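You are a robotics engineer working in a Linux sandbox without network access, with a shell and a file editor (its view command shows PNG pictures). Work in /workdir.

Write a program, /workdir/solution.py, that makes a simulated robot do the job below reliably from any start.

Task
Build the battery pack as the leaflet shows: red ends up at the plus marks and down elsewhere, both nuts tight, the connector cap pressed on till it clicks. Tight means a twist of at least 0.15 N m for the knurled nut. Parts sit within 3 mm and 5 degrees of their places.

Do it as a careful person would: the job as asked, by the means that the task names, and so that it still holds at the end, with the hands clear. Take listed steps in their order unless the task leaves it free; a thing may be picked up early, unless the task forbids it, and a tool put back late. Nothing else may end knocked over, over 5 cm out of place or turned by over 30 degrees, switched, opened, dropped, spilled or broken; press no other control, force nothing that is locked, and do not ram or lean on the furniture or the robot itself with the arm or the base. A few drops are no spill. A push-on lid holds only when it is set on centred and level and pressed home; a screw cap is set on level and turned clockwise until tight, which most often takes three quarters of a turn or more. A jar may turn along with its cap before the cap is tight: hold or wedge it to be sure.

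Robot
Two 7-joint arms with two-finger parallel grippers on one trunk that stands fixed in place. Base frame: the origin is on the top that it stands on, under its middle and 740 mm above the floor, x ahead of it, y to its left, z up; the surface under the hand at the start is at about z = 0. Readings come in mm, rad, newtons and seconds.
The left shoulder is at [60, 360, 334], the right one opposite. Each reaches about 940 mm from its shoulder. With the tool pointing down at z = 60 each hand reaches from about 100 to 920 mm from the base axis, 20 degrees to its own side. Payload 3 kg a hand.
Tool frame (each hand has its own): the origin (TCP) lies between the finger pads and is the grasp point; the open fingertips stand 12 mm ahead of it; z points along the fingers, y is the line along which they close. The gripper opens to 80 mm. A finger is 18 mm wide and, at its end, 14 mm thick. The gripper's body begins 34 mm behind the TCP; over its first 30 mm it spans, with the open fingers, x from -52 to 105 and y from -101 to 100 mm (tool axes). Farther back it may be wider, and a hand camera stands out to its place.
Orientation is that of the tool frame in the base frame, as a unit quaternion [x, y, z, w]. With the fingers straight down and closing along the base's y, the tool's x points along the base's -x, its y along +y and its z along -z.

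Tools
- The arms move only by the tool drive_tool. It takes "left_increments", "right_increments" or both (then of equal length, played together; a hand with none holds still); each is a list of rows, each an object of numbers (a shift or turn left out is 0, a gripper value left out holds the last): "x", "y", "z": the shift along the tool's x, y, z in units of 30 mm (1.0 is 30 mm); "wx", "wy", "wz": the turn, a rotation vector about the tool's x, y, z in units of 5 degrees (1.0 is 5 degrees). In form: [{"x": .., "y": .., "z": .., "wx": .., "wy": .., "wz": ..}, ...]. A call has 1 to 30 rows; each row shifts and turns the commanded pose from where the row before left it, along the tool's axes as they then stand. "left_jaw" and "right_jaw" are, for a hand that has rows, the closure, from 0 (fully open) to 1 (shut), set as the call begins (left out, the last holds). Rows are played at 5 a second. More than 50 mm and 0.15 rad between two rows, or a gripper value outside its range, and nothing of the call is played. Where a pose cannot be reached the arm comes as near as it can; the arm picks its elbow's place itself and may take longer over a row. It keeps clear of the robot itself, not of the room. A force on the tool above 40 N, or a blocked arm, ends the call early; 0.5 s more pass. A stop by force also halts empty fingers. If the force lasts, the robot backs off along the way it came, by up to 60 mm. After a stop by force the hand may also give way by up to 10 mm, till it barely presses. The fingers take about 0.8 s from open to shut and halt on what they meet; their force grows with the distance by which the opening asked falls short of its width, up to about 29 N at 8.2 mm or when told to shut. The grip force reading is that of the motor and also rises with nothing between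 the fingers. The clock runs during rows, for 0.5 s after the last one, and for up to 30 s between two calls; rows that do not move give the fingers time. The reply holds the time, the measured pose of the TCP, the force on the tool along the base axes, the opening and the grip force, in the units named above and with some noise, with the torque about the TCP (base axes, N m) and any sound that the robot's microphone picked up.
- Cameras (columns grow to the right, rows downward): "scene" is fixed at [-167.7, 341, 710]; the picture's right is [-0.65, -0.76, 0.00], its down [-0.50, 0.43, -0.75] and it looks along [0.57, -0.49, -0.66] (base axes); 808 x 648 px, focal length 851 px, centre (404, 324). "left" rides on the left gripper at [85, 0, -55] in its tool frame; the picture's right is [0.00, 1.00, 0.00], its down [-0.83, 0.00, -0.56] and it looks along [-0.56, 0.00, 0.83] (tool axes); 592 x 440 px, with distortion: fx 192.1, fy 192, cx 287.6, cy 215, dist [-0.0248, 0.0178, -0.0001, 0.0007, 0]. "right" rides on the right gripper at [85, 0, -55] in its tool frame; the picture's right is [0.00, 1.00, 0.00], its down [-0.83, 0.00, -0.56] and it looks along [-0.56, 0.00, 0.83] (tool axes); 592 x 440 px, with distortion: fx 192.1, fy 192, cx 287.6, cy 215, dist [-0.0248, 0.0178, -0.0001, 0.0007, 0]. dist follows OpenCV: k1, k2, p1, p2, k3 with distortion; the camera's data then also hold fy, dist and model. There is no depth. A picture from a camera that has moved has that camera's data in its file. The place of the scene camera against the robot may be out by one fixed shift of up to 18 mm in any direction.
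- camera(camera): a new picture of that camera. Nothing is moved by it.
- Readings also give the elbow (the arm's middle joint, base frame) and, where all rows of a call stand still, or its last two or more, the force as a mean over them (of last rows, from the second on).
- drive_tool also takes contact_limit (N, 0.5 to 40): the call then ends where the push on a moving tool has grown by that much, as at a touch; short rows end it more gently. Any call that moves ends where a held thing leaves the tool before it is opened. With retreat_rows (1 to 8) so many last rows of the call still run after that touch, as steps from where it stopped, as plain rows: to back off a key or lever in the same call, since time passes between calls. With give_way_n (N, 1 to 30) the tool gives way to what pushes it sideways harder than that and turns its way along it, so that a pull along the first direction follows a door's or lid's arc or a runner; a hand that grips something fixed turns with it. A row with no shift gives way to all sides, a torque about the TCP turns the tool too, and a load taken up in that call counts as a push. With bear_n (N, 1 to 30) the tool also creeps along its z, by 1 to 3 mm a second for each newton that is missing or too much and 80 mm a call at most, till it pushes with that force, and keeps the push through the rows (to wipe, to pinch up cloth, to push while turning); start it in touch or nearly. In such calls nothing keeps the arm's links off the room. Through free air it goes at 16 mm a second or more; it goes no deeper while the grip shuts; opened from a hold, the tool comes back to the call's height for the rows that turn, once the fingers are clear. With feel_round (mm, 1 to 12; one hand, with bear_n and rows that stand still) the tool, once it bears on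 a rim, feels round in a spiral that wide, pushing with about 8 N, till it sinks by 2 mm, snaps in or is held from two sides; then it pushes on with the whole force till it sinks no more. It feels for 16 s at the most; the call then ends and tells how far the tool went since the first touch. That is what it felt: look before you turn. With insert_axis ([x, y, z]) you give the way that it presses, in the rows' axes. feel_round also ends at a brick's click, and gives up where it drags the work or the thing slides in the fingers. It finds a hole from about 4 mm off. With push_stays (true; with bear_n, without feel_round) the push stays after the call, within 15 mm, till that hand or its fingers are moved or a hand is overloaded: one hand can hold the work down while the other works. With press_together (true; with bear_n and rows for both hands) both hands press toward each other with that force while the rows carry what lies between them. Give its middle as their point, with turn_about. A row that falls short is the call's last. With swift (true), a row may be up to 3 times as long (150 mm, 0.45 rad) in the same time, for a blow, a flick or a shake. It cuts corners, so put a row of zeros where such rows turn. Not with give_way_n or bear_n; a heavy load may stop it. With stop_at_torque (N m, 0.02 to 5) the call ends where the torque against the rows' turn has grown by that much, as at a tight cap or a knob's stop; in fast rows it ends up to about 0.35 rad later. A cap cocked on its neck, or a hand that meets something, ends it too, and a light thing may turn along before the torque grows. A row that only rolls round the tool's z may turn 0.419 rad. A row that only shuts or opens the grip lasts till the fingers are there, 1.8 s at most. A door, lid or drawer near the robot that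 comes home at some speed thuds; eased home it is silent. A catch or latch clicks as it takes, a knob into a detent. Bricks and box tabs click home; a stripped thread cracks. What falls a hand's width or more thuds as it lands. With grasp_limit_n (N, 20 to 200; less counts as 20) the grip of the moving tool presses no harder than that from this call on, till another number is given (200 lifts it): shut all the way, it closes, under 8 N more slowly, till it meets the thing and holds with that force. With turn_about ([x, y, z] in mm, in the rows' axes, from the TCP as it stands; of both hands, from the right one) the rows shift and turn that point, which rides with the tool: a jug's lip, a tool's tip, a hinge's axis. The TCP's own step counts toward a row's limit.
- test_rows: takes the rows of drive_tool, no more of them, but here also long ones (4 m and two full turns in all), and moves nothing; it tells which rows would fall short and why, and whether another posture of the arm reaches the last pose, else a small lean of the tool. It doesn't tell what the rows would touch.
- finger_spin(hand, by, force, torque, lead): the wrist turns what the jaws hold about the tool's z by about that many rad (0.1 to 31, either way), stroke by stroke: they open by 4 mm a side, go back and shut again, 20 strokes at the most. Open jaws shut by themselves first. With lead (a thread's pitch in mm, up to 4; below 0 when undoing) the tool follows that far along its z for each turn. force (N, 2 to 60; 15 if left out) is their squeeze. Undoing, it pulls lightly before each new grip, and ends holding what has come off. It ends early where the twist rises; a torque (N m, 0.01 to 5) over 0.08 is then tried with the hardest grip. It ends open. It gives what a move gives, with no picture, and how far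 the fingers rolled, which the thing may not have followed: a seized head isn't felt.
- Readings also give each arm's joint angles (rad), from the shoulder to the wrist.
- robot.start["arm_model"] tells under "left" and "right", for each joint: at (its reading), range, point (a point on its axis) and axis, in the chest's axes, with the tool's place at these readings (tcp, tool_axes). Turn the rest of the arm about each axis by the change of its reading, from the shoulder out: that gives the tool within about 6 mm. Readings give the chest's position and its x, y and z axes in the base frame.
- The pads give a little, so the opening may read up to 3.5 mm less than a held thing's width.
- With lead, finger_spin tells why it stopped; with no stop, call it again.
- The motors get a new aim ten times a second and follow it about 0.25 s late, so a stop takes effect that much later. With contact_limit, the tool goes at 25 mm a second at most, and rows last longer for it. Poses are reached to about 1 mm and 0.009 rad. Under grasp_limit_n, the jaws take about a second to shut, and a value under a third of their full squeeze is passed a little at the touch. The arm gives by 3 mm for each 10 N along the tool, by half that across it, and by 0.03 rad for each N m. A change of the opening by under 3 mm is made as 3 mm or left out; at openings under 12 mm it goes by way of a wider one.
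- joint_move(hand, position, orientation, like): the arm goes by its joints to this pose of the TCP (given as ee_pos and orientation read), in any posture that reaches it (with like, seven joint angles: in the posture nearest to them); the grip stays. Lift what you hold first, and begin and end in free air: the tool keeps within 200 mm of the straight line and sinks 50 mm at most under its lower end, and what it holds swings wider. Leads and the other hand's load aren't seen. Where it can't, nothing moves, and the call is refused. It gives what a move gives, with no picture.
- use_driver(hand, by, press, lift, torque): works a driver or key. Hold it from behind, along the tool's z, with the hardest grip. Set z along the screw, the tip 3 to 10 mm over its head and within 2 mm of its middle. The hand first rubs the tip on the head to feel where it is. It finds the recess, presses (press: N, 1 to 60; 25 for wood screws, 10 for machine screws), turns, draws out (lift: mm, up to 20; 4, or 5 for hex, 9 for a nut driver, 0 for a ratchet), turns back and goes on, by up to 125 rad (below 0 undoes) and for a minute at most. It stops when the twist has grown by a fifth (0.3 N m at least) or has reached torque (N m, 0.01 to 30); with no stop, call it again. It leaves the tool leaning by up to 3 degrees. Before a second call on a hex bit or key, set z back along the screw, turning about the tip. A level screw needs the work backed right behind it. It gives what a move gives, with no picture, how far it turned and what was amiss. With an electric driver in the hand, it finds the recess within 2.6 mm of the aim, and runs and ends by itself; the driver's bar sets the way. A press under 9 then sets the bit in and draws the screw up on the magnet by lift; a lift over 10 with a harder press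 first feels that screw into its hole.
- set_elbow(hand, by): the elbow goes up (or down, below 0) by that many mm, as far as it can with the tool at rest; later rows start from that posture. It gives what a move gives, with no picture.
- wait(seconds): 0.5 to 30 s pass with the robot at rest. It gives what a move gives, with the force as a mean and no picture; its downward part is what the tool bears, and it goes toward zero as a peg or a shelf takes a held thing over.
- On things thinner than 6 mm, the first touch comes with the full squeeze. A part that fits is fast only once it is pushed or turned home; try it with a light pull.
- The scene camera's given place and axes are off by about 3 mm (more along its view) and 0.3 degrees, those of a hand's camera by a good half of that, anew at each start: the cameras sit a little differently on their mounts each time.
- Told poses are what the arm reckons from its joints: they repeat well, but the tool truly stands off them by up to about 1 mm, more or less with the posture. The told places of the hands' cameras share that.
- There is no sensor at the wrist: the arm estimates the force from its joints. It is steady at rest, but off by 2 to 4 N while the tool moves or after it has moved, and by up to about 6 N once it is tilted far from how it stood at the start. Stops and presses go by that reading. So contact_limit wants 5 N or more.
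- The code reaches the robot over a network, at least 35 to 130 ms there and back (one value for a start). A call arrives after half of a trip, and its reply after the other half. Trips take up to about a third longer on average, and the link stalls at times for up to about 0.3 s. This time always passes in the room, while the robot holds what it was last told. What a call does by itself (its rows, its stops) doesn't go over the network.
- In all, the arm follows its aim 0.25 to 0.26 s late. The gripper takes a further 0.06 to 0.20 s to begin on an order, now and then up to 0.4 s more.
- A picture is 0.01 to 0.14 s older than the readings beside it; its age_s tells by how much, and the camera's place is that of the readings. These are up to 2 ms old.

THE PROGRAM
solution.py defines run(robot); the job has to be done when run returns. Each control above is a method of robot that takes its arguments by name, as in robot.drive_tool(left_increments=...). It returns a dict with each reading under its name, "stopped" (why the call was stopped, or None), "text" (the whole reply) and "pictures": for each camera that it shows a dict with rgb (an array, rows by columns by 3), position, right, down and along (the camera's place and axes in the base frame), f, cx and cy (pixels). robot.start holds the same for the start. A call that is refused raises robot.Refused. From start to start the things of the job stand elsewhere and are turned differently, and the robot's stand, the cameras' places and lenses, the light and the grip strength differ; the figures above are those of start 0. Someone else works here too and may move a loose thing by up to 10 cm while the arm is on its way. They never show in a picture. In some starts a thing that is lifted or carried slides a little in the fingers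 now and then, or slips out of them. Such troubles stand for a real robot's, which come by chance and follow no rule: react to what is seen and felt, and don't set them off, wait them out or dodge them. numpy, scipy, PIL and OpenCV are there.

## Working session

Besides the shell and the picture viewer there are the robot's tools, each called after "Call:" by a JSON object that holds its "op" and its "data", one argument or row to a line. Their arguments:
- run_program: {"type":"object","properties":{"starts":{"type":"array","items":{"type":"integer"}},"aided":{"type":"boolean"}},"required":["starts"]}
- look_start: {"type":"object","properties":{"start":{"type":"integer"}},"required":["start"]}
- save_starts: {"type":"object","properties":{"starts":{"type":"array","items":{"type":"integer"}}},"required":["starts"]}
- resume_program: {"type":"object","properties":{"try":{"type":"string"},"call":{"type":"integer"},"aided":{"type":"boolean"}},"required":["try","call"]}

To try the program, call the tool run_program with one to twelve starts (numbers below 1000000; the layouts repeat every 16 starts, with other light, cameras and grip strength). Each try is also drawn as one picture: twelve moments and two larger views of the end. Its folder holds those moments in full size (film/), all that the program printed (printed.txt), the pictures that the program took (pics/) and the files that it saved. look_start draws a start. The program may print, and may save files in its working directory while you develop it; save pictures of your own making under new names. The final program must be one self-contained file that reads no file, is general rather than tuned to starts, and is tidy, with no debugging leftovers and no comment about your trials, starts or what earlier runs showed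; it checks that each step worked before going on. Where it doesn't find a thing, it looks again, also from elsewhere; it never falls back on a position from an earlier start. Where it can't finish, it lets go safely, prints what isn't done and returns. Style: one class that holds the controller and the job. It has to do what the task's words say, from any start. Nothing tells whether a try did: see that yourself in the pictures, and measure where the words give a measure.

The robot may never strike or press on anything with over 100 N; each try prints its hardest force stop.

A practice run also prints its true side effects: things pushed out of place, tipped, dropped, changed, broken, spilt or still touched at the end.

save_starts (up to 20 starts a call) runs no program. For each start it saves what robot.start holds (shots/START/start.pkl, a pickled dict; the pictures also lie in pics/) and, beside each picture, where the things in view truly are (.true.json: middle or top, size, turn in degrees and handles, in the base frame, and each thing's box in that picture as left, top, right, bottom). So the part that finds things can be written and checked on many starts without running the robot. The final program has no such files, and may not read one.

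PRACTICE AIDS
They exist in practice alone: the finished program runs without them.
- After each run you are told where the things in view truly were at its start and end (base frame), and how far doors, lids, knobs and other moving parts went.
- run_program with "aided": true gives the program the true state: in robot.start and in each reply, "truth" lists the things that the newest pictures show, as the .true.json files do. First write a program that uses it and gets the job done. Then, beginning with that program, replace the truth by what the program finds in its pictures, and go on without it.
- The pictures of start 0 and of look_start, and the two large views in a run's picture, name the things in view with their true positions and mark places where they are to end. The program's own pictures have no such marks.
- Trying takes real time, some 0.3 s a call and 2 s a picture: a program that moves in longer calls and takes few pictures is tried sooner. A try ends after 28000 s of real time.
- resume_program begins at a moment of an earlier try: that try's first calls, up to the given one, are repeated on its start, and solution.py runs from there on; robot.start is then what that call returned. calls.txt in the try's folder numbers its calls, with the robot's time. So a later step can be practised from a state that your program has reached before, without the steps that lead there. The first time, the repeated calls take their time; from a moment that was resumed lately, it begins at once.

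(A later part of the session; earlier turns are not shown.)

```bash
cd /workdir; f() { grep -vE '^      (cell|bridge|sleeve|collar|cover|nut|cap)\[|find_base_again' $1 | cut -c1-190; }; f runs/021_start1/log.txt | sed -n 1,150p
```

```text
[0 0s cpu0 None] begin
[7 9s cpu1 left] look_at_base 
[26 34s cpu2 left] survey 
[51 51s cpu43 left] inspect cell[424.4 132.2  46.5] up[-0.  0. -1.]
[57 94s cpu45 left] inspect bridge[199.5 -16.6  17.7] up[ 0.2 -0.3  0.9]
[69 121s cpu51 left] inspect cap[ 226.9 -163.8   21.5] up[-0.  0.  1.]
[76 139s cpu53 left] inspect nut[283.8 -15.5  21. ] up[ 0. -0.  1.]
[82 152s cpu54 left] inspect nut[284.6  59.6  21. ] up[ 0. -0.  1.]
      base [340.9 -70.3  40.6  -0.    0.  -89.8] missing {'bridge': 1} clutter 9731
[88 166s cpu55 left] survey
      base [340.9 -70.4  40.6  -0.    0.  -89.9] missing {} clutter 100
[113 188s cpu69 left] take_up left
[115 188s cpu69 left] pick cell[397.7  48.7  46.5] up[ 0. -0.  1.] grip([397.7  48.7  81. ] -172/0 w18 o30 c0.0) 
    pick.refit cell e0.66 c0.97 s0.65 d[ 0.6 -0.  -0.  -0.  -0.  -0.3] true-est [-1.3  0.3  0.5]
      drive_ [398.3  49.2  80.4] F [-1.8, 2.1, 0.8] w 29.8 
[126 216s cpu69 left] fit_in cell[-34.5 -11.5  11.5] [329.3 -35.9  63.1]
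    look_at_load.fit cell e0.66 c0.90 s0.61 d[-0.4 -0.5  0.  -0.3  0.6 -0. ] true-est [-0.3  0.5  0.3]
    look_at_load.fit cell e0.66 c0.90 s0.61 d[-0.3 -0.5  0.1 -0.3  0.6 -0. ] true-est [-0.5  0.4  0.2]
    look_at_load.fit cell e0.66 c0.93 s0.62 d[-0.3 -0.5  3.1 -0.3  0.6 -0. ] true-est [-0.4  0.5  0.2]
    look_at_load.fit cell e0.42 c0.68 s0.32 d[ 2.5  1.6  1.5 -2.3  3.2 -0.1] true-est [-3.3 -1.6  4.8]
    fit_in.fit base e0.64 c0.77 s0.54 d[-0.1  0.1  0.  -0.  -0.   0.1]
      drive_ [329.5 -35.7  96.7] F [-1.9, 1.0, 0.3] w 17.2 
[138 229s cpu69 left] confirm cell[-34.5 -11.5  11.5]
    confirm.fit cell e0.70 c0.95 s0.68 d[ 0.4  0.5 -0.8 -0.1 -0.1  0. ] true-est [-0.8  0.5  0.8]
[139 229s cpu69 left] take_up left
[141 229s cpu70 left] pick cell[438.5  -2.   46.5] up[ 0. -0.  1.] grip([438.5  -2.   81. ] 150/0 w18 o30 c0.0) 
    pick.refit cell e0.65 c0.97 s0.64 d[ 0.5 -0.3  0.   0.  -0.   0. ] true-est [-1.   0.2  0.5]
      drive_ [439.4  -2.5  80.7] F [0.9, 1.9, 1.4] w 30.2 
      drive_ [439.4  -2.2 100.5] F [-0.5, 1.9, 0.3] w 0.0 stopped in row 3 (left hand): the held thing left the tool
Setback: the cell has slipped out of the fingers
[151 242s cpu70 left] recover
[151 242s cpu70 left] withdraw
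[154 249s cpu70 left] survey 
      base [341.  -70.4  40.6  -0.    0.  -90.3] missing {} clutter 102
[179 268s cpu81 left] take_up left
[181 268s cpu81 left] pick cell[480.4  83.1  32.5] up[ 0. -0.  1.] grip([480.4  83.1  67. ] -3/0 w18 o30 c0.0) 
    pick.refit cell e0.56 c0.85 s0.50 d[ 0.1  0.1 -0.   0.  -0.   0.2] true-est [-0.4 -0.2  0.5]
      drive_ [480.1  83.   66.8] F [-1.9, 1.8, 0.4] w 30.2 
[191 290s cpu81 left] fit_in cell[-34.5  11.5  11.5] [352.7 -36.   63.1]
    look_at_load.fit cell e0.58 c0.80 s0.50 d[ 0.3  0.1  0.2 -0.1 -0.3  0. ] true-est [-0.7  0.5 -0.2]
    look_at_load.fit cell e0.59 c0.78 s0.50 d[ 0.4  0.2  0.3 -0.  -0.5 -0. ] true-est [-0.8  0.4 -0.3]
    look_at_load.fit cell e0.59 c0.78 s0.50 d[ 0.3  0.2  3.3  0.  -0.5 -0. ] true-est [-0.7  0.4 -0.3]
    look_at_load.fit cell e0.31 c0.61 s0.22 d[ 1.2 -0.3 -2.1 -1.5 -1.2 -0.6] true-est [-1.6  0.8  8.1]
    fit_in.fit base e0.62 c0.91 s0.58 d[ 0.3  0.3  0.  -0.   0.   0.3]
      drive_ [352.  -36.   96.8] F [-0.2, 1.6, -0.5] w 17.2 
[203 303s cpu81 left] confirm cell[-34.5  11.5  11.5]
    confirm.fit cell e0.79 c0.94 s0.76 d[-0.1  0.5 -1.2  0.2 -0.1 -0. ] true-est [-0.6  0.5  1.2]
[204 303s cpu81 left] take_up left
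[206 303s cpu81 left] pick cell[362.7  85.7  46.5] up[ 0.  0. -1.] grip([362.7  85.7  81. ] -60/0 w18 o30 c0.0) 
    pick.refit cell e0.49 c0.68 s0.38 d[-0.4  1.2  0.  -0.  -0.   0.3] true-est [-0.3 -1.   0.5]
      drive_ [361.7  86.8  80.9] F [-1.2, 2.1, 0.9] w 30.2 
[220 318s cpu82 left] fit_in cell[-11.5 -11.5  11.5] [329.6 -58.9  63.1]
    look_at_load.fit cell e0.42 c0.77 s0.35 d[ 0.2 -0.4  0.2  0.8 -0.1  0. ] true-est [-1.3  0.1 -0.4]
    look_at_load.fit cell e0.43 c0.81 s0.38 d[ 0.6  1.2  0.6  4.4 -0.2  1.1] true-est [-1.7 -1.6 -0.8]
    look_at_load.fit cell e0.38 c0.79 s0.32 d[0.8 2.5 1.4 3.3 1.  1.1] true-est [-1.8 -2.8  1.4]
    look_at_load.fit cell e0.40 c0.80 s0.34 d[0.5 1.2 2.3 2.8 0.5 0.7] true-est [-1.6 -1.6  3.5]
    fit_in.fit base e0.65 c0.88 s0.60 d[-0.2  0.2  0.   0.  -0.   0.5]
      drive_ [329.8 -58.1 106. ] F [1.2, 2.4, 0.4] w 17.2 stopped in row 3 (left hand): touch
      drive_* [330.6 -55.4  84.9] F [-2.9, 1.3, 1.3] w 17.2 the left tool went since the first touch: [0.9, 3.0, -0.9] | stopped in row 1 (left hand): it sank and bears again, or is held fro
      drive_ [330.7 -55.   97.2] F [-0.7, 2.8, -0.9] w 17.2 
[234 345s cpu82 left] confirm cell[-11.5 -11.5  11.5]
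    confirm.fit cell e0.59 c0.50 s0.39 d[ 0.1  0.7 -0.1 -0.5 -0.1  0. ] true-est [-0.7  0.2 -0. ]
[235 345s cpu82 left] take_up left
[237 345s cpu82 left] pick cell[424.7  85.9  46.5] up[-0. -0. -1.] grip([424.7  85.9  81. ] -138/0 w18 o30 c0.0) 
    pick.refit cell e0.59 c0.66 s0.44 d[-0.1 -0.7  0.   0.   0.   0.1] true-est [-0.6  0.8  0.5]
      drive_ [424.8  85.   81.1] F [-1.6, 0.6, -1.0] w 30.2 
[249 358s cpu83 left] fit_in cell[-11.5  11.5  11.5] [352.6 -59.   63.1]
    look_at_load.fit cell e0.56 c0.85 s0.50 d[ 0.1 -0.2  0.1 -0.  -0.2  0. ] true-est [-0.3  0.5 -0.1]
    look_at_load.fit cell e0.69 c0.74 s0.57 d[ 3.4  3.2  6.  -1.   1.7 -0.2] true-est [-3.7 -2.9 -6. ]
    look_at_load.fit cell e0.69 c0.74 s0.56 d[ 3.5  3.2  9.1 -1.1  1.7 -0.2] true-est [-3.7 -2.9 -6.1]
    look_at_load.fit cell e0.66 c0.83 s0.58 d[ 3.9  3.7  3.3 -0.9  1.9 -0.4] true-est [-4.2 -3.5  2.7]
    fit_in.fit base e0.58 c0.90 s0.54 d[-0.6  0.5  0.  -0.  -0.   0.5]
      drive_ [351.6 -58.1  98.3] F [1.7, -0.1, 1.9] w 17.1 
[261 371s cpu83 left] confirm cell[-11.5  11.5  11.5]
    confirm.fit cell e0.70 c0.88 s0.64 d[ 0.2  1.1  0.2 -0.2  0.3  0. ] true-est [-1.8 -0.1 -0.3]
[262 371s cpu83 left] take_up left
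[264 371s cpu83 left] pick cell[376.1 224.4  32.5] up[0. 0. 1.] grip([376.1 224.3  67. ] 22/0 w18 o30 c0.0) 
    pick.refit cell e0.60 c0.87 s0.55 d[-0.2 -0.  -0.  -0.  -0.  -0.4] true-est [0.1 0.7 0.5]
      drive_ [375.3 224.7  67. ] F [-0.7, 2.3, 0.1] w 30.1 
[274 386s cpu83 left] fit_in cell[ 11.5 -11.5  11.5] [329.5 -81.9  63.1]
    look_at_load.fit cell e0.57 c0.92 s0.54 d[ 0.4 -0.2  0.2 -0.   0.2 -0. ] true-est [-1.6 -0.6  0.1]
    look_at_load.fit cell e0.56 c0.92 s0.53 d[0.6 1.4 1.2 0.7 0.7 0.2] true-est [-1.8 -2.2 -0.9]
    look_at_load.fit cell e0.56 c0.92 s0.53 d[0.5 1.2 4.  0.9 0.5 0.1] true-est [-1.8 -2.  -0.7]
    look_at_load.fit cell e0.45 c0.67 s0.35 d[ 0.4  0.5  0.5 -5.7  1.9 -1.6] true-est [-1.6 -1.2  5.8]
    fit_in.fit base e0.56 c0.90 s0.52 d[-0.2  0.4  0.  -0.   0.   0.5]
      drive_ [328.8 -81.1  97.3] F [-1.2, 2.8, 2.3] w 17.2 
[286 401s cpu84 left] confirm cell[ 11.5 -11.5  11.5]
    confirm.fit cell e0.74 c0.91 s0.69 d[-0.3  0.9 -0.2 -0.3  0.2 -0. ] true-est [-1.2  0.   0.2]
[287 401s cpu84 left] take_up left
[289 401s cpu84 left] pick cell[439.5   0.8  46.5] up[0. 0. 1.] grip([439.5   0.8  81. ] -124/0 w18 o30 c0.0) 
    pick.refit cell e0.62 c0.97 s0.61 d[ 0.7 -0.2  0.  -0.  -0.  -0.4] true-est [-1.1  0.3  0.5]
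      drive_ [440.3   0.7  80.9] F [-0.9, 2.2, 1.7] w 30.2 
[298 411s cpu84 left] fit_in cell[11.5 11.5 11.5] [352.5 -82.   63.1]
    look_at_load.fit cell e0.59 c0.95 s0.57 d[-0.3 -0.8  0.2 -0.5  0.3 -0. ] true-est [-0.8  0.7 -0.1]
    look_at_load.fit cell e0.60 c0.95 s0.58 d[-0.  -0.5  0.6 -0.6  0.5 -0. ] true-est [-1.   0.4 -0.5]
    look_at_load.fit cell e0.58 c0.95 s0.56 d[-0.  -0.3  3.7 -0.5  0.6 -0.1] true-est [-1.   0.3 -0.6]
    look_at_load.fit cell e0.51 c0.73 s0.41 d[ 1.9  3.2  1.8 -2.4  1.8 -0. ] true-est [-3.  -3.3  4.3]
    fit_in.fit base e0.50 c0.89 s0.46 d[-0.8  0.7  0.  -0.  -0.   0.3]
      drive_ [352.6 -80.8  96.9] F [-1.5, 0.3, 0.7] w 17.2 
[305 419s cpu84 left] confirm cell[11.5 11.5 11.5]
    confirm.fit cell e0.73 c0.90 s0.67 d[ 0.5  1.4  1.  -1.1 -0.   0. ] true-est [-1.9 -0.4 -1.1]
[306 419s cpu85 left] take_up left
[308 419s cpu85 left] pick cell[362.1 177.8  46.5] up[-0.  0. -1.] grip([362.1 177.8  81. ] -28/0 w18 o30 c0.0) 
    pick.refit cell e0.52 c0.67 s0.40 d[ 0.6  0.4 -0.  -0.  -0.   0.1] true-est [-0.7 -0.2  0.5]
      drive_ [363.  178.6  80.3] F [-0.2, 0.4, 1.8] w 30.2 
[317 431s cpu85 left] fit_in cell[ 34.5 -11.5  11.5] [ 329.4 -104.9   63.1]
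      drive_ [342.3   5.2 187.6] F [-0.1, 2.5, 0.7] w 0.0 heard: thud, thud | stopped in row 9 (left hand): the held thing left the tool
Setback: the cell has slipped out of the fingers
[319 433s cpu85 left] recover
[319 433s cpu85 left] withdraw
[322 436s cpu85 left] survey 
[347 455s cpu97 left] inspect cell[304.2  81.1  23. ] up[1. 0. 0.]
      base [340.9 -70.   40.6  -0.    0.  -90.2] missing {} clutter 195
[353 476s cpu100 left] take_up left
[355 476s cpu100 left] pick cell[424.8 132.   46.5] up[-0.  0. -1.] grip([424.8 132.   81. ] -179/0 w18 o30 c0.0) 
    pick.refit cell e0.60 c0.61 s0.44 d[-0.2 -0.2  0.  -0.  -0.   0.1] true-est [-0.6  0.2  0.5]
      drive_ [423.7 131.5  81.3] F [-0.6, 1.7, 2.2] w 30.4 
[369 495s cpu100 left] fit_in cell[ 34.5 -11.5  11.5] [ 329.3 -104.4   63.1]
    look_at_load.fit cell e0.46 c0.80 s0.39 d[ 0.2 -0.4 -0.1 -0.1  0.   0. ] true-est [-0.6  0.6 -0.3]
    look_at_load.fit cell e0.45 c0.79 s0.39 d[ 0.3 -0.4 -0.8  3.9 -0.   0.9] true-est [-0.7  0.6  0.4]
    look_at_load.fit cell e0.42 c0.71 s0.34 d[1.3 3.  4.3 4.4 0.8 1.7] true-est [-1.6 -2.9 -1.7]
    look_at_load.fit cell e0.38 c0.77 s0.32 d[ 0.7  1.   1.1 -0.5  0.6 -0.1] true-est [-1.1 -0.8  4.5]
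    fit_in.fit base e0.62 c0.83 s0.54 d[-0.1  0.1  0.  -0.  -0.   0.4]
      drive_ [ 329.7 -104.4   98.6] F [-0.7, 2.6, 1.6] w 17.1 
[381 508s cpu101 left] confirm cell[ 34.5 -11.5  11.5]
    confirm.fit cell e0.61 c0.75 s0.50 d[ 0.2  0.5  0.2 -0.7  0.   0. ] true-est [-1.5 -0.  -0.3]
[382 508s cpu101 left] take_up right
[382 508s cpu101 left] withdraw
[387 519s cpu101 right] look_at_base
[405 540s cpu102 right] pick cell[304.3  81.2  23. ] up[ 1. -0.  0.] grip([282.7  95.7  30.1] 145/45 w18 o30 c2.7) 
    pick.refit cell e0.70 c0.96 s0.68 d[-1.  -0.   0.   0.   0.   0.2] true-est [ 0.7 -0.2 -0. ]
      drive_ [281.1  96.3  33.1] F [1.7, 2.3, 2.0] w 30.3 stopped in row 6 (right hand): touch
[419 557s cpu103 right] put_down [300.  120.   46.5]
    look_at_load.fit cell e0.72 c0.90 s0.67 d[-2.8 -0.4  0.3 -0.5 -2.2 -0.3] true-est [ 2.1 -0.4  0.1]
    look_at_load.fit cell e0.79 c0.90 s0.73 d[-2.8 -0.4  0.4 -0.6 -4.  -0.7] true-est [ 2.1 -0.3  0.1]
    look_at_load.fit cell e0.45 c0.63 s0.33 d[ 2.4 -0.7 -0.2  0.1  8.3 -0.1] true-est [-3.  -0.   3.7]
    look_at_load.fit cell e0.64 c0.45 s0.39 d[ 1.3 -0.7 -2.7  0.1  6.5 -0.2] true-est [-1.9 -0.   9.2]
      drive_ [313.1 120.6  73.4] F [0.9, 0.0, 0.4] w 17.0 stopped in row 6 (right hand): touch
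    put_down.refit cell e0.68 c0.81 s0.59 d[ 0.4  0.5  0.  -0.  -0.   0. ] true-est [0.6 0.5 0.5]
[428 568s cpu104 right] take_up right
[430 568s cpu104 right] pick cell[300.4 120.5  46.5] up[ 0.  0. -1.] grip([300.4 120.5  81. ] -24/0 w18 o30 c0.0) 
    pick.refit cell e0.57 c0.79 s0.49 d[ 1.3 -0.2 -0.  -0.  -0.   0.2] true-est [-0.7  0.8  0.5]
      drive_ [301.3 120.3  80.8] F [-0.2, 1.0, 2.3] w 30.0 
[441 585s cpu104 right] fit_in cell[34.5 11.5 11.5] [ 352.  -104.3   62.9]
    look_at_load.fit cell e0.38 c0.94 s0.36 d[ 0.4  0.   0.  -0.7 -0.8  0.1] true-est [ 0.4  0.5 -0.1]
    look_at_load.fit cell e0.41 c0.94 s0.39 d[ 1.5 -1.  -1.3 -1.4  1.9  0.2] true-est [-0.7  1.5  1.2]
    look_at_load.fit cell e0.38 c0.88 s0.35 d[ 0.7  0.1  2.9 -1.  -0.7  0. ] true-est [ 0.   0.4 -0. ]
    look_at_load.fit cell e0.25 c0.90 s0.23 d[-0.4  0.  -1.7 -2.8  3.3 -0.3] true-est [1.1 0.5 7.6]
    fit_in.fit base e0.57 c0.88 s0.52 d[-0.1  0.1 -0.   0.  -0.   0. ]
      drive_ [ 352.  -105.    97.2] F [0.5, 0.9, 1.4] w 17.2 
```

```bash
cd /workdir; f() { grep -vE '^      (cell|bridge|sleeve|collar|cover|nut|cap)\[|find_base_again|take_up' $1 | cut -c1-170 | awk '/look_at_load/{n++; if(n%4!=1 && n%4!=2) next} {print}'; }; f runs/021_start1/log.txt | sed -n 126,290p
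```

```text
      drive_ [242.  154.6  44.9] F [0.5, 0.7, 0.0] w 25.2 
[470 618s cpu105 right] fit_in sleeve[-60.   0.  15.] [340.1  -9.9  55.4]
    look_at_load.fit sleeve e0.55 c0.90 s0.51 d[ 0.1  0.6 -0.1  2.9  0.8 -0.2] true-est [-0.4  0.4 -0. ]
    look_at_load.fit sleeve e0.78 c0.92 s0.73 d[-1.   4.5 -3.6 -2.4 -1.   0.2] true-est [ 0.6 -3.6  3.5]
    fit_in.fit base e0.75 c0.82 s0.65 d[ 0.1  0.1  0.  -0.  -0.  -0. ]
      drive_ [341.2 -15.4 135.9] F [1.0, 0.5, 2.3] w 12.0 stopped in row 4 (right hand): touch
      drive_* [340.1 -11.5  78. ] F [0.0, 0.1, 0.2] w 11.9 the right tool went since the first touch: [-1.0, 3.7, -57.7]
      drive_ [340.2 -11.5  72.1] F [-0.4, 0.3, 0.9] w 11.9 stopped in row 3 (right hand): touch
[484 641s cpu105 right] confirm sleeve[-60.   0.  15.]
    confirm.fit sleeve e0.59 c0.85 s0.53 d[-0.  -0.  -0.7  0.  -0.1  0. ] true-est [-0.1  0.9  1.3]
[487 641s cpu105 right] pick sleeve[315.3 206.5  28.5] up[-0.  0.  1.] grip([315.3 206.5  45. ] 99/0 w13 o25 c0.0) 
    pick.refit sleeve e0.67 c0.80 s0.58 d[-0.2  0.1 -0.   0.   0.   0.1] true-est [-0.1  0.4  0.5]
      drive_ [314.6 206.5  45.2] F [1.5, 0.4, 0.9] w 24.9 
[501 656s cpu106 right] fit_in sleeve[60.  0. 15.] [ 340.6 -129.9   55.5]
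    look_at_load.fit sleeve e0.57 c0.92 s0.54 d[ 0.2 -0.5 -0.1  4.9  0.8 -0.1] true-est [ 0.1  0.6 -0.4]
    look_at_load.fit sleeve e0.68 c0.93 s0.64 d[-0.7  6.2 -5.2 -8.9 -0.6 -1.3] true-est [ 1.  -6.   4.7]
    fit_in.fit base e0.52 c0.74 s0.43 d[-0.3 -0.5  0.  -0.  -0.  -0. ]
      drive_ [ 339.4 -128.5  115.3] F [1.2, 1.3, -0.2] w 12.1 stopped in row 8 (right hand): touch
      drive_* [ 341.4 -129.9   72.2] F [-1.5, 1.8, 1.8] w 12.1 the right tool went since the first touch: [1.7, -1.1, -0.1] | stopped in row 1 (right hand): it sank and b
      drive_ [ 341.3 -129.9   72.2] F [0.1, 0.7, 2.5] w 12.1 stopped in row 2 (right hand): touch
[513 682s cpu106 right] confirm sleeve[60.  0. 15.]
    confirm.fit sleeve e0.70 c0.93 s0.67 d[ 0.6 -0.5 -0.4  1.4 -0.1 -0. ] true-est [-0.2  0.3  0.9]
[516 682s cpu106 right] pick collar[ 428.7 -267.5   24. ] up[0. 0. 1.] grip([ 428.7 -267.5   27.5] 92/0 w52 o64 c0.0) 
    pick.refit collar e0.63 c0.95 s0.61 d[ 1.8 -0.6 -0.  -0.   0.  -2.5] true-est [-0.5  0.1 -0. ]
      drive_ [ 429.8 -268.5   26.7] F [0.6, -0.1, 0.9] w 64.0 
[527 695s cpu107 right] fit_in collar[ 0.   0.  39.5] [340.4 -69.9  79.9]
    look_at_load.fit collar e0.58 c0.91 s0.55 d[ 0.6  0.  -0.2 -0.3 -0.2 -0.1] true-est [-0.   0.5  0.5]
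    look_at_load.fit collar e0.58 c0.91 s0.54 d[ 0.7  0.  -0.1 -0.2 -0.5 -0.1] true-est [-0.1  0.5  0.5]
    fit_in.fit base e0.46 c0.75 s0.38 d[ 0.7 -0.3 -0.   0.  -0.   0. ]
      drive_ [340.  -69.9  82.7] F [0.4, 0.4, 1.2] w 51.6 stopped in row 12 (right hand): touch
[538 709s cpu107 right] confirm collar[ 0.   0.  39.5]
    confirm.fit collar e0.62 c0.90 s0.58 d[ 0.2 -0.1  0.3 -0.5  0.2 -0.1] true-est [-0.6  1.  -0.2]
[539 709s cpu107 right] withdraw
[546 719s cpu108 left] pick bridge[ 248.  -323.2   21.5] up[-0.  0.  1.] grip([ 248.  -323.2   33. ] -164/0 w13 o25 c0.0) 
    pick.refit bridge e0.63 c0.89 s0.58 d[-0.6  0.6  0.   0.  -0.   0.2] true-est [-0.4  0.6  0.5]
      drive_ [ 247.7 -323.1   33.6] F [-0.9, 2.2, -0.6] w 25.1 
[557 732s cpu108 left] fit_in bridge[-23.    0.   51.5] [340.3 -46.9  91.9]
    look_at_load.fit bridge e0.42 c0.64 s0.31 d[-0.6 -0.2  0.   0.  -1.4 -0.3] true-est [ 1.8  0.4 -2.9]
    look_at_load.fit bridge e0.66 c0.70 s0.52 d[ 0.5 -0.7 -0.7 -3.3  6.1  2.9] true-est [ 0.7  1.  -2.3]
    fit_in.fit base e0.61 c0.90 s0.57 d[ 0.4 -0.6  0.  -0.  -0.   0. ]
      drive_ [339.2 -47.3 111.5] F [-1.5, 0.8, 2.1] w 12.8 stopped in row 2 (left hand): touch
      drive_* [338.5 -48.8 107.7] F [-0.1, 0.4, 1.3] w 12.8 the left tool went since the first touch: [-0.8, -1.3, -3.7] | stopped in row 1 (left hand): it sank and bears
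      drive_ [338.6 -48.8 107.3] F [-0.2, 2.7, 1.1] w 12.8 stopped in row 2 (left hand): touch
      drive_* [338.  -48.2 106.6] F [-2.1, 3.9, 5.8] w 12.8 the left tool went since the first touch: [-0.9, 0.6, -0.6]
      drive_ [338.3 -48.4 106.6] F [-1.0, 2.4, 2.9] w 12.8 stopped in row 2 (left hand): touch
[571 771s cpu108 left] confirm bridge[-23.    0.   51.5]
    confirm.fit bridge e0.33 c0.80 s0.28 d[-0.1 -0.5 -0.1  0.1 -0.2 -0. ] true-est [-0.2 -0.6  0.2]
[572 771s cpu108 left] withdraw
[579 783s cpu109 right] pick bridge[169.9  66.8   7.5] up[-0. -0.  1.] grip([169.9  66.8  19. ] 85/0 w13 o25 c0.0) 
    pick.refit bridge e0.55 c0.87 s0.50 d[ 0.4 -0.  -0.   0.  -0.  -0.2] true-est [-0.2  0.2  0.5]
      drive_ [170.2  66.4  18.8] F [0.2, -0.3, 0.9] w 24.6 
[591 798s cpu109 right] fit_in bridge[23.   0.  51.5] [340.5 -92.9  91.9]
    look_at_load.fit bridge e0.56 c0.73 s0.45 d[ 0.1  0.7  0.   2.3  0.  -0.2] true-est [ 0.3 -0.1 -0.3]
    look_at_load.fit bridge e0.64 c0.83 s0.57 d[ 0.5  1.5 -0.9  3.  -0.4 -0.7] true-est [-0.1 -1.   0.6]
    fit_in.fit base e0.42 c0.77 s0.35 d[-0.3  0.  -0.   0.   0.  -0.1]
      drive_ [340.4 -93.1 103.5] F [0.4, 0.3, 2.4] w 13.1 stopped in row 5 (right hand): touch
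[603 810s cpu109 right] confirm bridge[23.   0.  51.5]
    confirm.fit bridge e0.59 c0.85 s0.52 d[-0.7 -0.4  1.1  0.3  1.2  0.1] true-est [ 0.2  0.3 -1. ]
[604 810s cpu109 right] withdraw
[611 821s cpu109 left] pick cover[ 344.9 -272.6   25. ] up[-0.  0.  1.] grip([ 344.9 -272.6   28. ] -89/0 w52 o64 c0.0) 
    pick.refit cover e0.56 c0.71 s0.45 d[-0.   0.1  0.  -0.  -0.   0. ] true-est [-0.9  0.5 -0. ]
      drive_ [ 344.8 -272.    28.7] F [-0.5, 2.4, -0.6] w 63.7 
[622 835s cpu110 left] fit_in cover[ 0.   0.  52.5] [340.4 -69.9  92.9]
    look_at_load.fit cover e0.66 c0.75 s0.55 d[ 0.3 -0.3  0.4 -0.1 -0.   0.1] true-est [-0.4  0.  -0.4]
    look_at_load.fit cover e0.67 c0.75 s0.55 d[ 0.4 -0.3  0.4 -0.1  0.1  0.1] true-est [-0.5  0.  -0.4]
    fit_in.fit base e0.26 c0.00 s0.08 d[-0.5  0.2  0.   0.   0.   0. ]
      drive_ [340.2 -69.2  96.5] F [-2.4, 3.3, 2.4] w 50.8 stopped in row 7 (left hand): touch
[629 843s cpu110 left] confirm cover[ 0.   0.  52.5]
    confirm.fit cover e0.70 c0.75 s0.58 d[-0.   0.4  0.3  0.1  0.6 -0.2] true-est [-1.3  0.5 -0.2]
[632 843s cpu110 left] pick nut[284.9  59.9  21. ] up[-0.  0.  1.] grip([284.9  59.9  28. ] -57/0 w19 o31 c0.0) 
    pick.refit nut e0.56 c0.92 s0.53 d[ 0.3 -0.2  0.  -0.  -0.  -0. ] true-est [-1.1  0.3  0. ]
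      drive_ [285.   59.8  32.1] F [-0.7, 2.6, 4.4] w 30.8 stopped in row 6 (left hand): touch
Setback: the fingers have met something on the way down to the nut
[639 851s cpu110 left] recover
[639 851s cpu110 left] withdraw
[642 855s cpu111 left] survey 
      base [340.4 -69.8  40.4  -0.    0.  -89.9] missing {} clutter 304
[669 874s cpu118 left] pick nut[285.1  59.7  21. ] up[ 0. -0.  1.] grip([285.1  59.7  28. ] -49/0 w20 o32 c0.0) 
    pick.refit nut e0.55 c0.92 s0.52 d[ 0.1 -0.1  0.  -0.  -0.  -0. ] true-est [-1.2  0.4 -0. ]
      drive_ [285.2  59.9  28.1] F [-1.5, 2.9, 2.4] w 32.2 
[679 893s cpu118 left] fit_in nut[-60.    0.   62.5] [340.3  -9.8 107.4]
    look_at_load.fit nut e0.43 c0.89 s0.39 d[-0.1 -0.9 -0.  -0.2 -0.   0. ] true-est [0.1 1.6 1.1]
    look_at_load.fit nut e0.47 c0.89 s0.44 d[ 0.2 -4.7 -2.4 -2.  -3.   1.5] true-est [-0.2  5.4  3.5]
    fit_in.fit base e0.40 c0.94 s0.39 d[-0.4 -0.  -0.   0.   0.   0.1]
      drive_ [340.   -9.7 114.2] F [-4.0, 1.8, 1.7] w 18.9 stopped in row 4 (left hand): touch
[689 904s cpu118 left] tighten 109.94484182928254
      finger [339.7  -9.1 111.4] F [-0.7, 1.6, -0.9] w 30.1 fingers rolled: 19.024 | strokes: 7
      finger [339.8  -9.3 109.3] F [0.5, 1.6, 1.5] w 31.1 fingers rolled: 15.708 | strokes: 6
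      finger [339.2  -8.4 109.8] F [-0.4, 1.2, 0.2] w 30.9 fingers rolled: 8.203 | strokes: 5 | stopped: the twist at the wrist rose to the torque asked for
[693 1076s cpu119 left] confirm nut[-60.    0.   62.5]
    confirm.fit nut e0.56 c0.90 s0.52 d[-0.2  0.6 -0.9  0.8  0.2  0. ] true-est [-0.1  0.2  0.9]
[696 1076s cpu120 left] pick nut[283.9 -15.4  21. ] up[-0.  0.  1.] grip([283.9 -15.4  30. ] 153/24 w20 o32 c0.8) 
    pick.refit nut e0.61 c0.90 s0.57 d[-0.1 -0.3  0.   0.  -0.  -0. ] true-est [-0.8  0.7  0. ]
      drive_ [283.4 -15.6  29.6] F [-1.6, 3.0, 1.0] w 30.9 
[705 1088s cpu121 left] put_down [300. 120.  21.]
    look_at_load.fit nut e0.48 c0.89 s0.44 d[-0.7  0.   0.   0.6  2.8 -0. ] true-est [ 0.2 -0.2  1. ]
    look_at_load.fit nut e0.49 c0.89 s0.45 d[-0.9 -0.1 -0.2  1.   3.5 -0.2] true-est [ 0.4 -0.1  1.2]
      drive_ [299.  120.   29.6] F [-1.7, 1.0, -0.1] w 19.0 stopped in row 6 (left hand): touch
    put_down.refit nut e0.57 c0.89 s0.53 d[-0.1 -0.4  0.   0.   0.   0. ] true-est [-0.9  0.4 -0. ]
[715 1096s cpu122 left] pick nut[299.9 119.6  21. ] up[-0.  0.  1.] grip([299.9 119.6  28. ] -49/0 w20 o32 c0.0) 
    pick.refit nut e0.58 c0.92 s0.55 d[ 0.3 -0.1  0.  -0.  -0.  -0.1] true-est [-1.3  0.4 -0. ]
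      drive_ [300.5 120.1  34.1] F [-0.5, 1.2, 1.5] w 32.0 stops so far: 1, the hardest at 40 N | stopped in row 5 (left hand): the force on the tool passed its limit at 
Setback: the fingers have met something on the way down to the nut
[723 1109s cpu122 left] recover
[723 1109s cpu122 left] withdraw
      drive_ [410.9  64.5 386.5] F [0.6, -0.6, 2.0] w 32.0 stops so far: 1, the hardest at 40 N
      joint_ [411.2  64.5 387.3] F [-1.3, 2.8, 0.5] w 32.0 stops so far: 1, the hardest at 40 N
[726 1113s cpu122 left] survey 
      drive_ [411.3  64.6 387.2] F [-1.3, 2.7, 0.5] w 80.0 stops so far: 1, the hardest at 40 N
      drive_ [ 303.1 -319.6  174.4] F [-1.3, 1.5, -0.9] w 80.0 stops so far: 1, the hardest at 40 N
      drive_ [ 302.9 -155.4  174.9] F [-1.1, 2.2, -1.0] w 80.0 stops so far: 1, the hardest at 40 N
      drive_ [302.5  14.2 174.6] F [-0.1, 0.8, -0.6] w 80.0 stops so far: 1, the hardest at 40 N
      drive_ [302.3 178.3 174. ] F [0.2, 0.9, -0.6] w 80.0 stops so far: 1, the hardest at 40 N
      drive_ [472.6 179.2 173.2] F [0.1, 2.4, -0.5] w 80.0 stops so far: 1, the hardest at 40 N
      drive_ [472.5  14.1 172.9] F [-0.6, 3.0, -0.6] w 80.0 stops so far: 1, the hardest at 40 N
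      drive_ [ 473.1 -155.6  173.7] F [-0.3, 2.5, 0.2] w 80.0 stops so far: 1, the hardest at 40 N
      drive_ [ 470.5 -304.4  173.5] F [-0.1, 1.7, -1.2] w 80.0 stops so far: 1, the hardest at 40 N
      base [340.3 -69.7  40.4  -0.    0.  -90.1] missing {} clutter 324
[753 1132s cpu131 left] pick nut[300.3 119.6  21. ] up[ 0. -0.  1.] grip([300.3 119.6  28. ] -53/0 w20 o32 c0.0) 
      drive_ [298.6 118.3 134.1] F [-0.1, 1.4, 0.2] w 80.0 stops so far: 1, the hardest at 40 N
      drive_ [298.6 118.3 133.9] F [0.0, 1.8, 0.2] w 31.8 stops so far: 1, the hardest at 40 N
      drive_ [298.5 117.9  50.1] F [-2.0, 1.0, 0.1] w 31.8 stops so far: 1, the hardest at 40 N
    pick.refit nut e0.59 c0.92 s0.55 d[-0.2 -0.   0.  -0.  -0.  -0. ] true-est [-1.   0.5 -0. ]
      drive_ [298.4 117.9  50. ] F [-2.1, 1.1, 0.1] w 31.8 stops so far: 1, the hardest at 40 N
      drive_ [299.7 119.1  50.1] F [-1.6, 0.6, 0.3] w 31.8 stops so far: 1, the hardest at 40 N
      drive_ [299.7 119.1  50.1] F [-1.3, 1.7, 0.9] w 31.8 stops so far: 1, the hardest at 40 N
      drive_ [300.3 120.   49.7] F [-1.6, 1.1, -1.0] w 31.8 stops so far: 1, the hardest at 40 N
      drive_ [300.5 119.9  49.7] F [-0.5, 1.7, 0.0] w 31.8 stops so far: 1, the hardest at 40 N
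      drive_ [299.4 119.3  50.8] F [-2.0, 2.8, -0.8] w 31.8 stops so far: 1, the hardest at 40 N
      drive_ [300.1 119.1  34.6] F [-0.7, 1.2, -0.6] w 31.8 stops so far: 2, the hardest at 40 N | stopped in row 6 (left hand): the force on the tool passed its limit at
Setback: the fingers have met something on the way down to the nut
[765 1155s cpu131 left] recover
[765 1155s cpu131 left] withdraw
      drive_ [411.1  64.  386.6] F [-1.7, 1.3, 1.0] w 31.8 stops so far: 2, the hardest at 40 N
      joint_ [411.2  64.3 387.6] F [-0.8, 1.6, -0.2] w 31.8 stops so far: 2, the hardest at 40 N
[768 1159s cpu132 left] survey 
      drive_ [411.1  64.2 387.4] F [-0.9, 1.7, -0.2] w 79.6 stops so far: 2, the hardest at 40 N
      drive_ [ 302.5 -320.4  173.6] F [-0.7, 3.4, -0.8] w 79.6 stops so far: 2, the hardest at 40 N
      drive_ [ 302.9 -155.5  173.5] F [-1.0, 0.0, -1.7] w 79.6 stops so far: 2, the hardest at 40 N
      drive_ [303.   14.5 173.3] F [0.0, -0.6, -0.4] w 79.6 stops so far: 2, the hardest at 40 N
      drive_ [303.  179.4 172.9] F [0.2, 1.6, 0.0] w 79.6 stops so far: 2, the hardest at 40 N
      drive_ [473.3 178.8 172.6] F [-1.9, 3.4, -1.6] w 79.6 stops so far: 2, the hardest at 40 N
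      drive_ [472.8  14.2 173.3] F [0.1, 2.4, -0.8] w 79.6 stops so far: 2, the hardest at 40 N
      drive_ [ 472.6 -155.7  173.7] F [-2.0, 1.8, -1.3] w 79.6 stops so far: 2, the hardest at 40 N
      drive_ [ 469.8 -304.4  173.5] F [0.7, 2.7, -0.4] w 79.6 stops so far: 2, the hardest at 40 N
      base [340.4 -69.2  40.5  -0.    0.  -90. ] missing {} clutter 320
[795 1177s cpu140 left] pick nut[300.  119.5  21. ] up[ 0. -0.  1.] grip([300.  119.5  28. ] -52/0 w20 o32 c0.0) 
      drive_ [299.4 118.7 133.3] F [-0.9, 0.0, 1.9] w 79.6 stops so far: 2, the hardest at 40 N
      drive_ [299.5 118.6 133.2] F [-1.0, -0.1, 1.9] w 32.1 stops so far: 2, the hardest at 40 N
      drive_ [299.5 119.   49.6] F [-1.0, 1.4, 0.4] w 32.1 stops so far: 2, the hardest at 40 N
    pick.refit nut e0.58 c0.92 s0.55 d[ 0.  -0.1  0.  -0.  -0.  -0. ] true-est [-1.1  0.6 -0. ]
      drive_ [299.5 119.1  49.7] F [-1.0, 1.3, 0.5] w 32.1 stops so far: 2, the hardest at 40 N
      drive_ [299.5 119.1  49.7] F [-0.9, 1.4, 0.4] w 32.1 stops so far: 2, the hardest at 40 N
      drive_ [300.7 119.1  49.6] F [-1.6, 1.6, -1.0] w 32.1 stops so far: 2, the hardest at 40 N
      drive_ [300.  119.6  50.3] F [-0.6, 3.2, -1.3] w 32.1 stops so far: 2, the hardest at 40 N
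      drive_ [301.  118.3  29.9] F [-1.0, 1.9, 3.0] w 32.1 stops so far: 2, the hardest at 40 N | stopped in row 6 (left hand): touch
      drive_ [301.  118.4  29.8] F [-0.6, 2.8, 2.6] w 18.7 stops so far: 2, the hardest at 40 N
      drive_ [300.6 118.3  50.1] F [-1.7, 2.1, 1.4] w 18.7 stops so far: 2, the hardest at 40 N
[807 1200s cpu141 left] fit_in nut[60.   0.  62.5] [ 340.4 -129.2  107.5]
      drive_ [ 340.1 -129.   129. ] F [-1.3, 1.7, 0.3] w 18.7 stops so far: 2, the hardest at 40 N
    look_at_load.fit nut e0.48 c0.86 s0.43 d[-0.2  0.6 -0.   2.3  0.9 -0.1] true-est [-0.8  1.4 -0.2]
    look_at_load.fit nut e0.48 c0.89 s0.44 d[ 0.3 -0.1 -1.  -1.9  0.4 -0.3] true-est [-1.4  2.2  0.7]
    fit_in.fit base e0.44 c0.85 s0.40 d[ 0.1  0.6 -0.   0.  -0.   0.1]
      drive_ [ 341.5 -128.6  125.7] F [-1.5, 1.8, 0.8] w 18.7 stops so far: 2, the hardest at 40 N
      drive_ [ 340.  -128.6  123.6] F [-0.5, 2.0, 0.4] w 18.7 stops so far: 2, the hardest at 40 N
```

```bash
cd /workdir; cat > dev/lg.sh <<'E'
#!/bin/bash
# condensed log
grep -vE '^      (cell|bridge|sleeve|collar|cover|nut|cap)\[|find_base_again|take_up' $1 | sed -E 's/stops so far: [0-9]+, the hardest at [0-9]+ N( \| )?//; s/stopped in row [0-9]+ \((left|right) hand\): //; s/the (left|right) tool went since the first touch/went/; s/it sank and bears again, or is held from two sides/sank/; s/ +/ /g; s/\[ /[/g; s/-0\. /0 /g; s/ cpu[0-9]+//' | grep -vE '^ (drive_|joint_) .* w [0-9.]+ ?$' | cut -c1-170
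E
chmod +x dev/lg.sh; dev/lg.sh runs/021_start1/log.txt | sed -n '/^\[807/,$p' | grep -v "look_at_load" | head -70; echo; dev/lg.sh runs/021_start3/log.txt | grep -v look_at_load | grep -E "^\[|Setback|drive|fing|refused" | grep -vE "survey|inspect cap|withdraw" | tail -62
```

```text
[807 1200s left] fit_in nut[60. 0. 62.5] [340.4 -129.2 107.5]
 fit_in.fit base e0.44 c0.85 s0.40 d[0.1 0.6 0 0. 0 0.1]
 drive_ [341.1 -129.3 118.3] F [-2.0, 0.9, -2.1] w 18.7 touch
[817 1210s left] tighten 111.81718836224051
 finger [339.9 -129. 119.8] F [-0.9, 2.4, -0.6] w 30.8 fingers rolled: 19.548 | strokes: 7
 finger [339.9 -128.8 119. ] F [0.1, 1.7, 1.6] w 30.7 fingers rolled: 18.85 | strokes: 7
 finger [339.7 -129. 118.4] F [-0.4, 2.1, -0.2] w 30.4 fingers rolled: 3.718 | strokes: 4 | stopped: the twist at the wrist rose to the torque asked for
Setback: the nut has not become tight
[821 1377s left] recover
[821 1377s left] withdraw
[824 1381s left] survey 
[849 1401s left] inspect nut[597. 256.6 80.3] up[1. 0. -0.3]
 base [340.4 -69.8 40.5 0 0. -90.2] missing {'nut': 1} clutter 308
[861 1445s left] survey
 base [340.3 -69.7 40.5 0 0 -90.3] missing {'nut': 1} clutter 302
[886 1469s left] survey
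 base [340.5 -70. 40.5 0 0 -90. ] missing {'nut': 1} clutter 298
[932 1519s left] withdraw
[937 1554s right] survey
 base [340.3 -70.2 40.5 0 0 -90. ] missing {'nut': 1} clutter 286
Setback: no nut can be reached
[980 1584s right] recover
[980 1584s right] withdraw
[983 1611s right] survey 
[1008 1629s right] inspect nut[603.1 265.2 73.5] up[1. 0 -0.3]
 test: right hand would fall short: row 2, 3 (row 2: the arm is stretched; short by 4.0 mm and 0.733 rad; another posture of the arm reaches the last pose)
 test: right hand would fall short: row 3, 4, 5 (row 3: the arm is stretched; short by 3.0 mm and 0.367 rad; another posture of the arm reaches the last pose)
 base [340.4 -70.1 40.5 0 0. -90.2] missing {'nut': 1} clutter 338
[1022 1671s right] survey
[1047 1692s right] inspect nut[618.2 270.5 59.1] up[0.9 -0.1 0.4]
 test: right hand would fall short: row 3, 4 (row 3: the arm is stretched; short by 1.0 mm and 0.803 rad; another posture of the arm reaches the last pose)
 test: right hand would fall short: row 2, 3, 4 (row 2: the arm is stretched; short by 3.0 mm and 0.908 rad; another posture of the arm reaches the last pose)
 base [340.1 -69.6 40.5 0. 0. -90. ] missing {'nut': 1} clutter 343
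[1062 1737s right] survey
 test: right hand would fall short: row 2, 3 (row 2: joint 1 at its end (1 is at the shoulder); short by 40.0 mm and 0.0 rad; another posture of the arm reaches the last 
 base [340. -70.1 40.5 0. 0. -90. ] missing {'nut': 1} clutter 293
[1106 1770s right] withdraw
 !! refused joint_move it found no way there; nothing moved
Setback: it found no way there; nothing moved
[1111 1801s left] recover
[1111 1801s left] withdraw
[1114 1808s left] survey 
[1139 1826s left] inspect nut[631.3 279.2 47.8] up[0.8 0.1 -0.7]
 drive_ [630.3 298.7 135.6] F [-0.4, 3.1, 1.6] w 80.0 the force on the tool passed its limit at 40 N (the readings are from after the stop)
Setback: the left arm fell short: the force on the tool passed its limit at 40 N (the readings are from after the stop); the commanded pose is now the measured one
[1144 1854s left] recover
[1144 1854s left] withdraw
[1147 1860s left] survey 
[1172 1879s left] inspect nut[631.4 287.3 44.9] up[0.6 -0.1 -0.8]
 drive_ [630.7 305.8 135.5] F [-1.1, 2.3, -0.3] w 80.0 the force on the tool passed its limit at 40 N (the readings are from after the stop)
Setback: the left arm fell short: the force on the tool passed its limit at 40 N (the readings are from after the stop); the commanded pose is now the measured one
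[1177 1907s left] recover
[1177 1907s left] withdraw
[1180 1914s left] survey 
[1205 1932s left] inspect nut[635.9 293.7 40.7] up[0.6 0 -0.8]
 drive_ [633. 308.5 133.8] F [-0.9, 1.6, 1.2] w 80.0 the force on the tool passed its limit at 48 N (the readings are from after the stop)
Setback: the left arm fell short: the force on the tool passed its limit at 48 N (the readings are from after the stop); the commanded pose is now the measured one
[1207 1956s left] withdraw
Not fitted: nut, cap

[1661 2186s right] pick cell[423.4 85.8 46.5] up[0 0. -1.] grip([423.4 85.8 81. ] 38/0 w18 o30 c0.0) 
[1671 2200s right] fit_in cell[34.5 -11.5 11.5] [327.4 -104.9 63.1]
[1680 2210s right] confirm cell[34.5 -11.5 11.5]
[1838 2419s left] pick cell[423.4 131.8 46.5] up[0 0. -1.] grip([423.4 131.8 81. ] -146/0 w18 o30 c0.0) 
[1848 2435s left] fit_in cell[34.5 11.5 11.5] [350.5 -104.7 63. ]
[1856 2444s left] confirm cell[34.5 11.5 11.5]
 !! refused joint_move it found no way there; nothing moved
Setback: it found no way there; nothing moved
[1957 2580s right] recover
[2154 2842s left] pick sleeve[231.4 56.7 28.5] up[0 0. 1.] grip([231.4 56.7 45. ] -75/0 w13 o25 c0.0) 
[2165 2856s left] fit_in sleeve[-60. 0. 15.] [339.2 -10.3 55.6]
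 drive_ [340.2 -10.7 72.7] F [-1.1, -1.4, 0.3] w 12.0 touch
[2177 2872s left] confirm sleeve[-60. 0. 15.]
[2340 3086s left] pick sleeve[219.3 -198.4 28.5] up[0 0 1.] grip([219.3 -198.4 45. ] -139/0 w13 o25 c0.0) 
[2353 3101s left] fit_in sleeve[60. 0. 15.] [339.1 -130.3 55.5]
 drive_ [340.5 -121.9 134.8] F [-1.9, 0.0, 1.9] w 12.1 touch
 drive_* [339.6 -123.8 127. ] F [-1.9, -0.3, 1.5] w 12.1 went: [-0.8, -2.0, -7.6] | sank
 drive_ [339.6 -124. 126.8] F [-1.5, -0.6, 1.8] w 12.1 touch
 drive_* [340.1 -128.2 70.9] F [-0.7, -0.6, 1.9] w 11.6 went: [0.4, -4.2, -55.8] | sank
[2365 3130s left] confirm sleeve[60. 0. 15.]
[2523 3336s right] pick collar[429.4 -267.9 24. ] up[0 0. 1.] grip([429.4 -267.9 27.5] 90/0 w52 o64 c0.0) 
[2533 3352s right] fit_in collar[0. 0. 39.5] [339.5 -70.2 80.1]
 drive_ [339.6 -69.7 87.7] F [2.1, 2.3, 2.5] w 51.4 touch
[2542 3362s right] confirm collar[0. 0. 39.5]
[2700 3544s left] pick bridge[260.3 -297.8 21.5] up[0 0 1.] grip([260.3 -297.8 33. ] -90/0 w13 o25 c0.0) 
[2710 3558s left] fit_in bridge[-23. 0. 51.5] [339.4 -46.7 92.1]
 drive_ [339.9 -46.6 103.5] F [-0.9, 0.6, 1.0] w 13.1 touch
[2719 3567s left] confirm bridge[-23. 0. 51.5]
[2722 3567s left] pick bridge[266.4 -51.1 21.5] up[0 0 1.] grip([266.4 -51.1 34.3] 143/34 w13 o25 c1.6) 
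[2736 3587s left] put_down [240. 100. 21.5]
 drive_ [239.5 98.5 40.1] F [-1.2, -2.3, 0.7] w 13.0 touch
[2751 3607s right] pick bridge[239.1 100.4 21.5] up[0 0 1.] grip([239.1 100.4 33. ] 90/0 w13 o25 c0.0) 
[2765 3623s right] fit_in bridge[23. 0. 51.5] [339.8 -92.7 92.1]
 drive_ [340.2 -92.4 103.3] F [1.8, 1.2, 2.7] w 13.1 touch
[2776 3635s right] confirm bridge[23. 0. 51.5]
[2784 3644s left] pick cover[343.5 -272.4 25. ] up[0. 0. 1.] grip([343.5 -272.4 28. ] -89/0 w52 o64 c0.0) 
[2797 3660s left] fit_in cover[0. 0. 52.5] [339.6 -69.7 93.1]
 drive_ [340.2 -69.7 111.6] F [-0.3, -1.1, 0.6] w 50.8 touch
 drive_* [340.5 -67.1 96.1] F [-1.5, -0.2, 1.9] w 50.8 went: [0.3, 3.2, -15.4] | sank
 drive_ [340.6 -66.9 96. ] F [-1.2, 0.4, 2.1] w 50.8 touch
[2807 3674s left] confirm cover[0. 0. 52.5]
[2810 3674s left] pick nut[275.5 25.8 21. ] up[0 0. 1.] grip([275.5 25.8 28. ] -79/0 w19 o31 c0.0) 
[2819 3684s left] fit_in nut[-60. 0. 62.5] [339.1 -9.8 107.6]
 drive_ [339.5 -10. 114.3] F [-1.7, -0.5, 1.2] w 19.1 touch
[2829 3694s left] tighten 110.06267874879067
 finger [339.4 -9.3 113.3] F [-1.2, 0.0, -0.4] w 31.0 fingers rolled: 19.024 | strokes: 7
 finger [339. -9.7 111.8] F [-2.3, -0.9, 0.0] w 31.0 fingers rolled: 15.708 | strokes: 6
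 finger [339.4 -9.4 111.7] F [-2.1, 0.7, 0.3] w 30.8 fingers rolled: 3.054 | strokes: 3 | stopped: the twist at the wrist rose to the torque asked for
[2833 3846s left] confirm nut[-60. 0. 62.5]
[2836 3846s left] pick nut[194.6 -24.1 7. ] up[0 0. 1.] grip([194.6 -24.1 14. ] -2/0 w20 o32 c0.0) 
[2846 3863s left] fit_in nut[60. 0. 62.5] [340.2 -129.8 107.5]
 drive_ [339.5 -129.8 114.3] F [-1.8, -0.3, 1.7] w 18.9 touch
[2851 3869s left] tighten 109.649747374939
 finger [339.2 -129.7 112.8] F [-1.2, -0.7, -0.5] w 30.9 fingers rolled: 19.199 | strokes: 7
 finger [339.1 -129.6 111.1] F [-1.2, 0.7, 0.4] w 31.0 fingers rolled: 15.533 | strokes: 6
 finger [339.2 -129.6 110.4] F [-1.4, 1.1, -0.6] w 30.8 fingers rolled: 3.002 | strokes: 3 | stopped: the twist at the wrist rose to the torque asked for
[2855 4022s left] confirm nut[60. 0. 62.5]
[2858 4022s left] pick cap[258.6 -144.1 21.5] up[0. 0. 1.] grip([258.6 -144.1 30.2] -140/30 w21 o33 c1.2) 
[2871 4039s left] fit_in cap[88. 0. -1.5] [340.2 -157.7 39. ]
 drive_ [339.9 -158.8 50.8] F [-1.8, -1.1, -3.2] w 20.8 heard: snap | touch
[2881 4049s left] press_home 0
[2891 4060s left] confirm cap[88. 0. -1.5]
```

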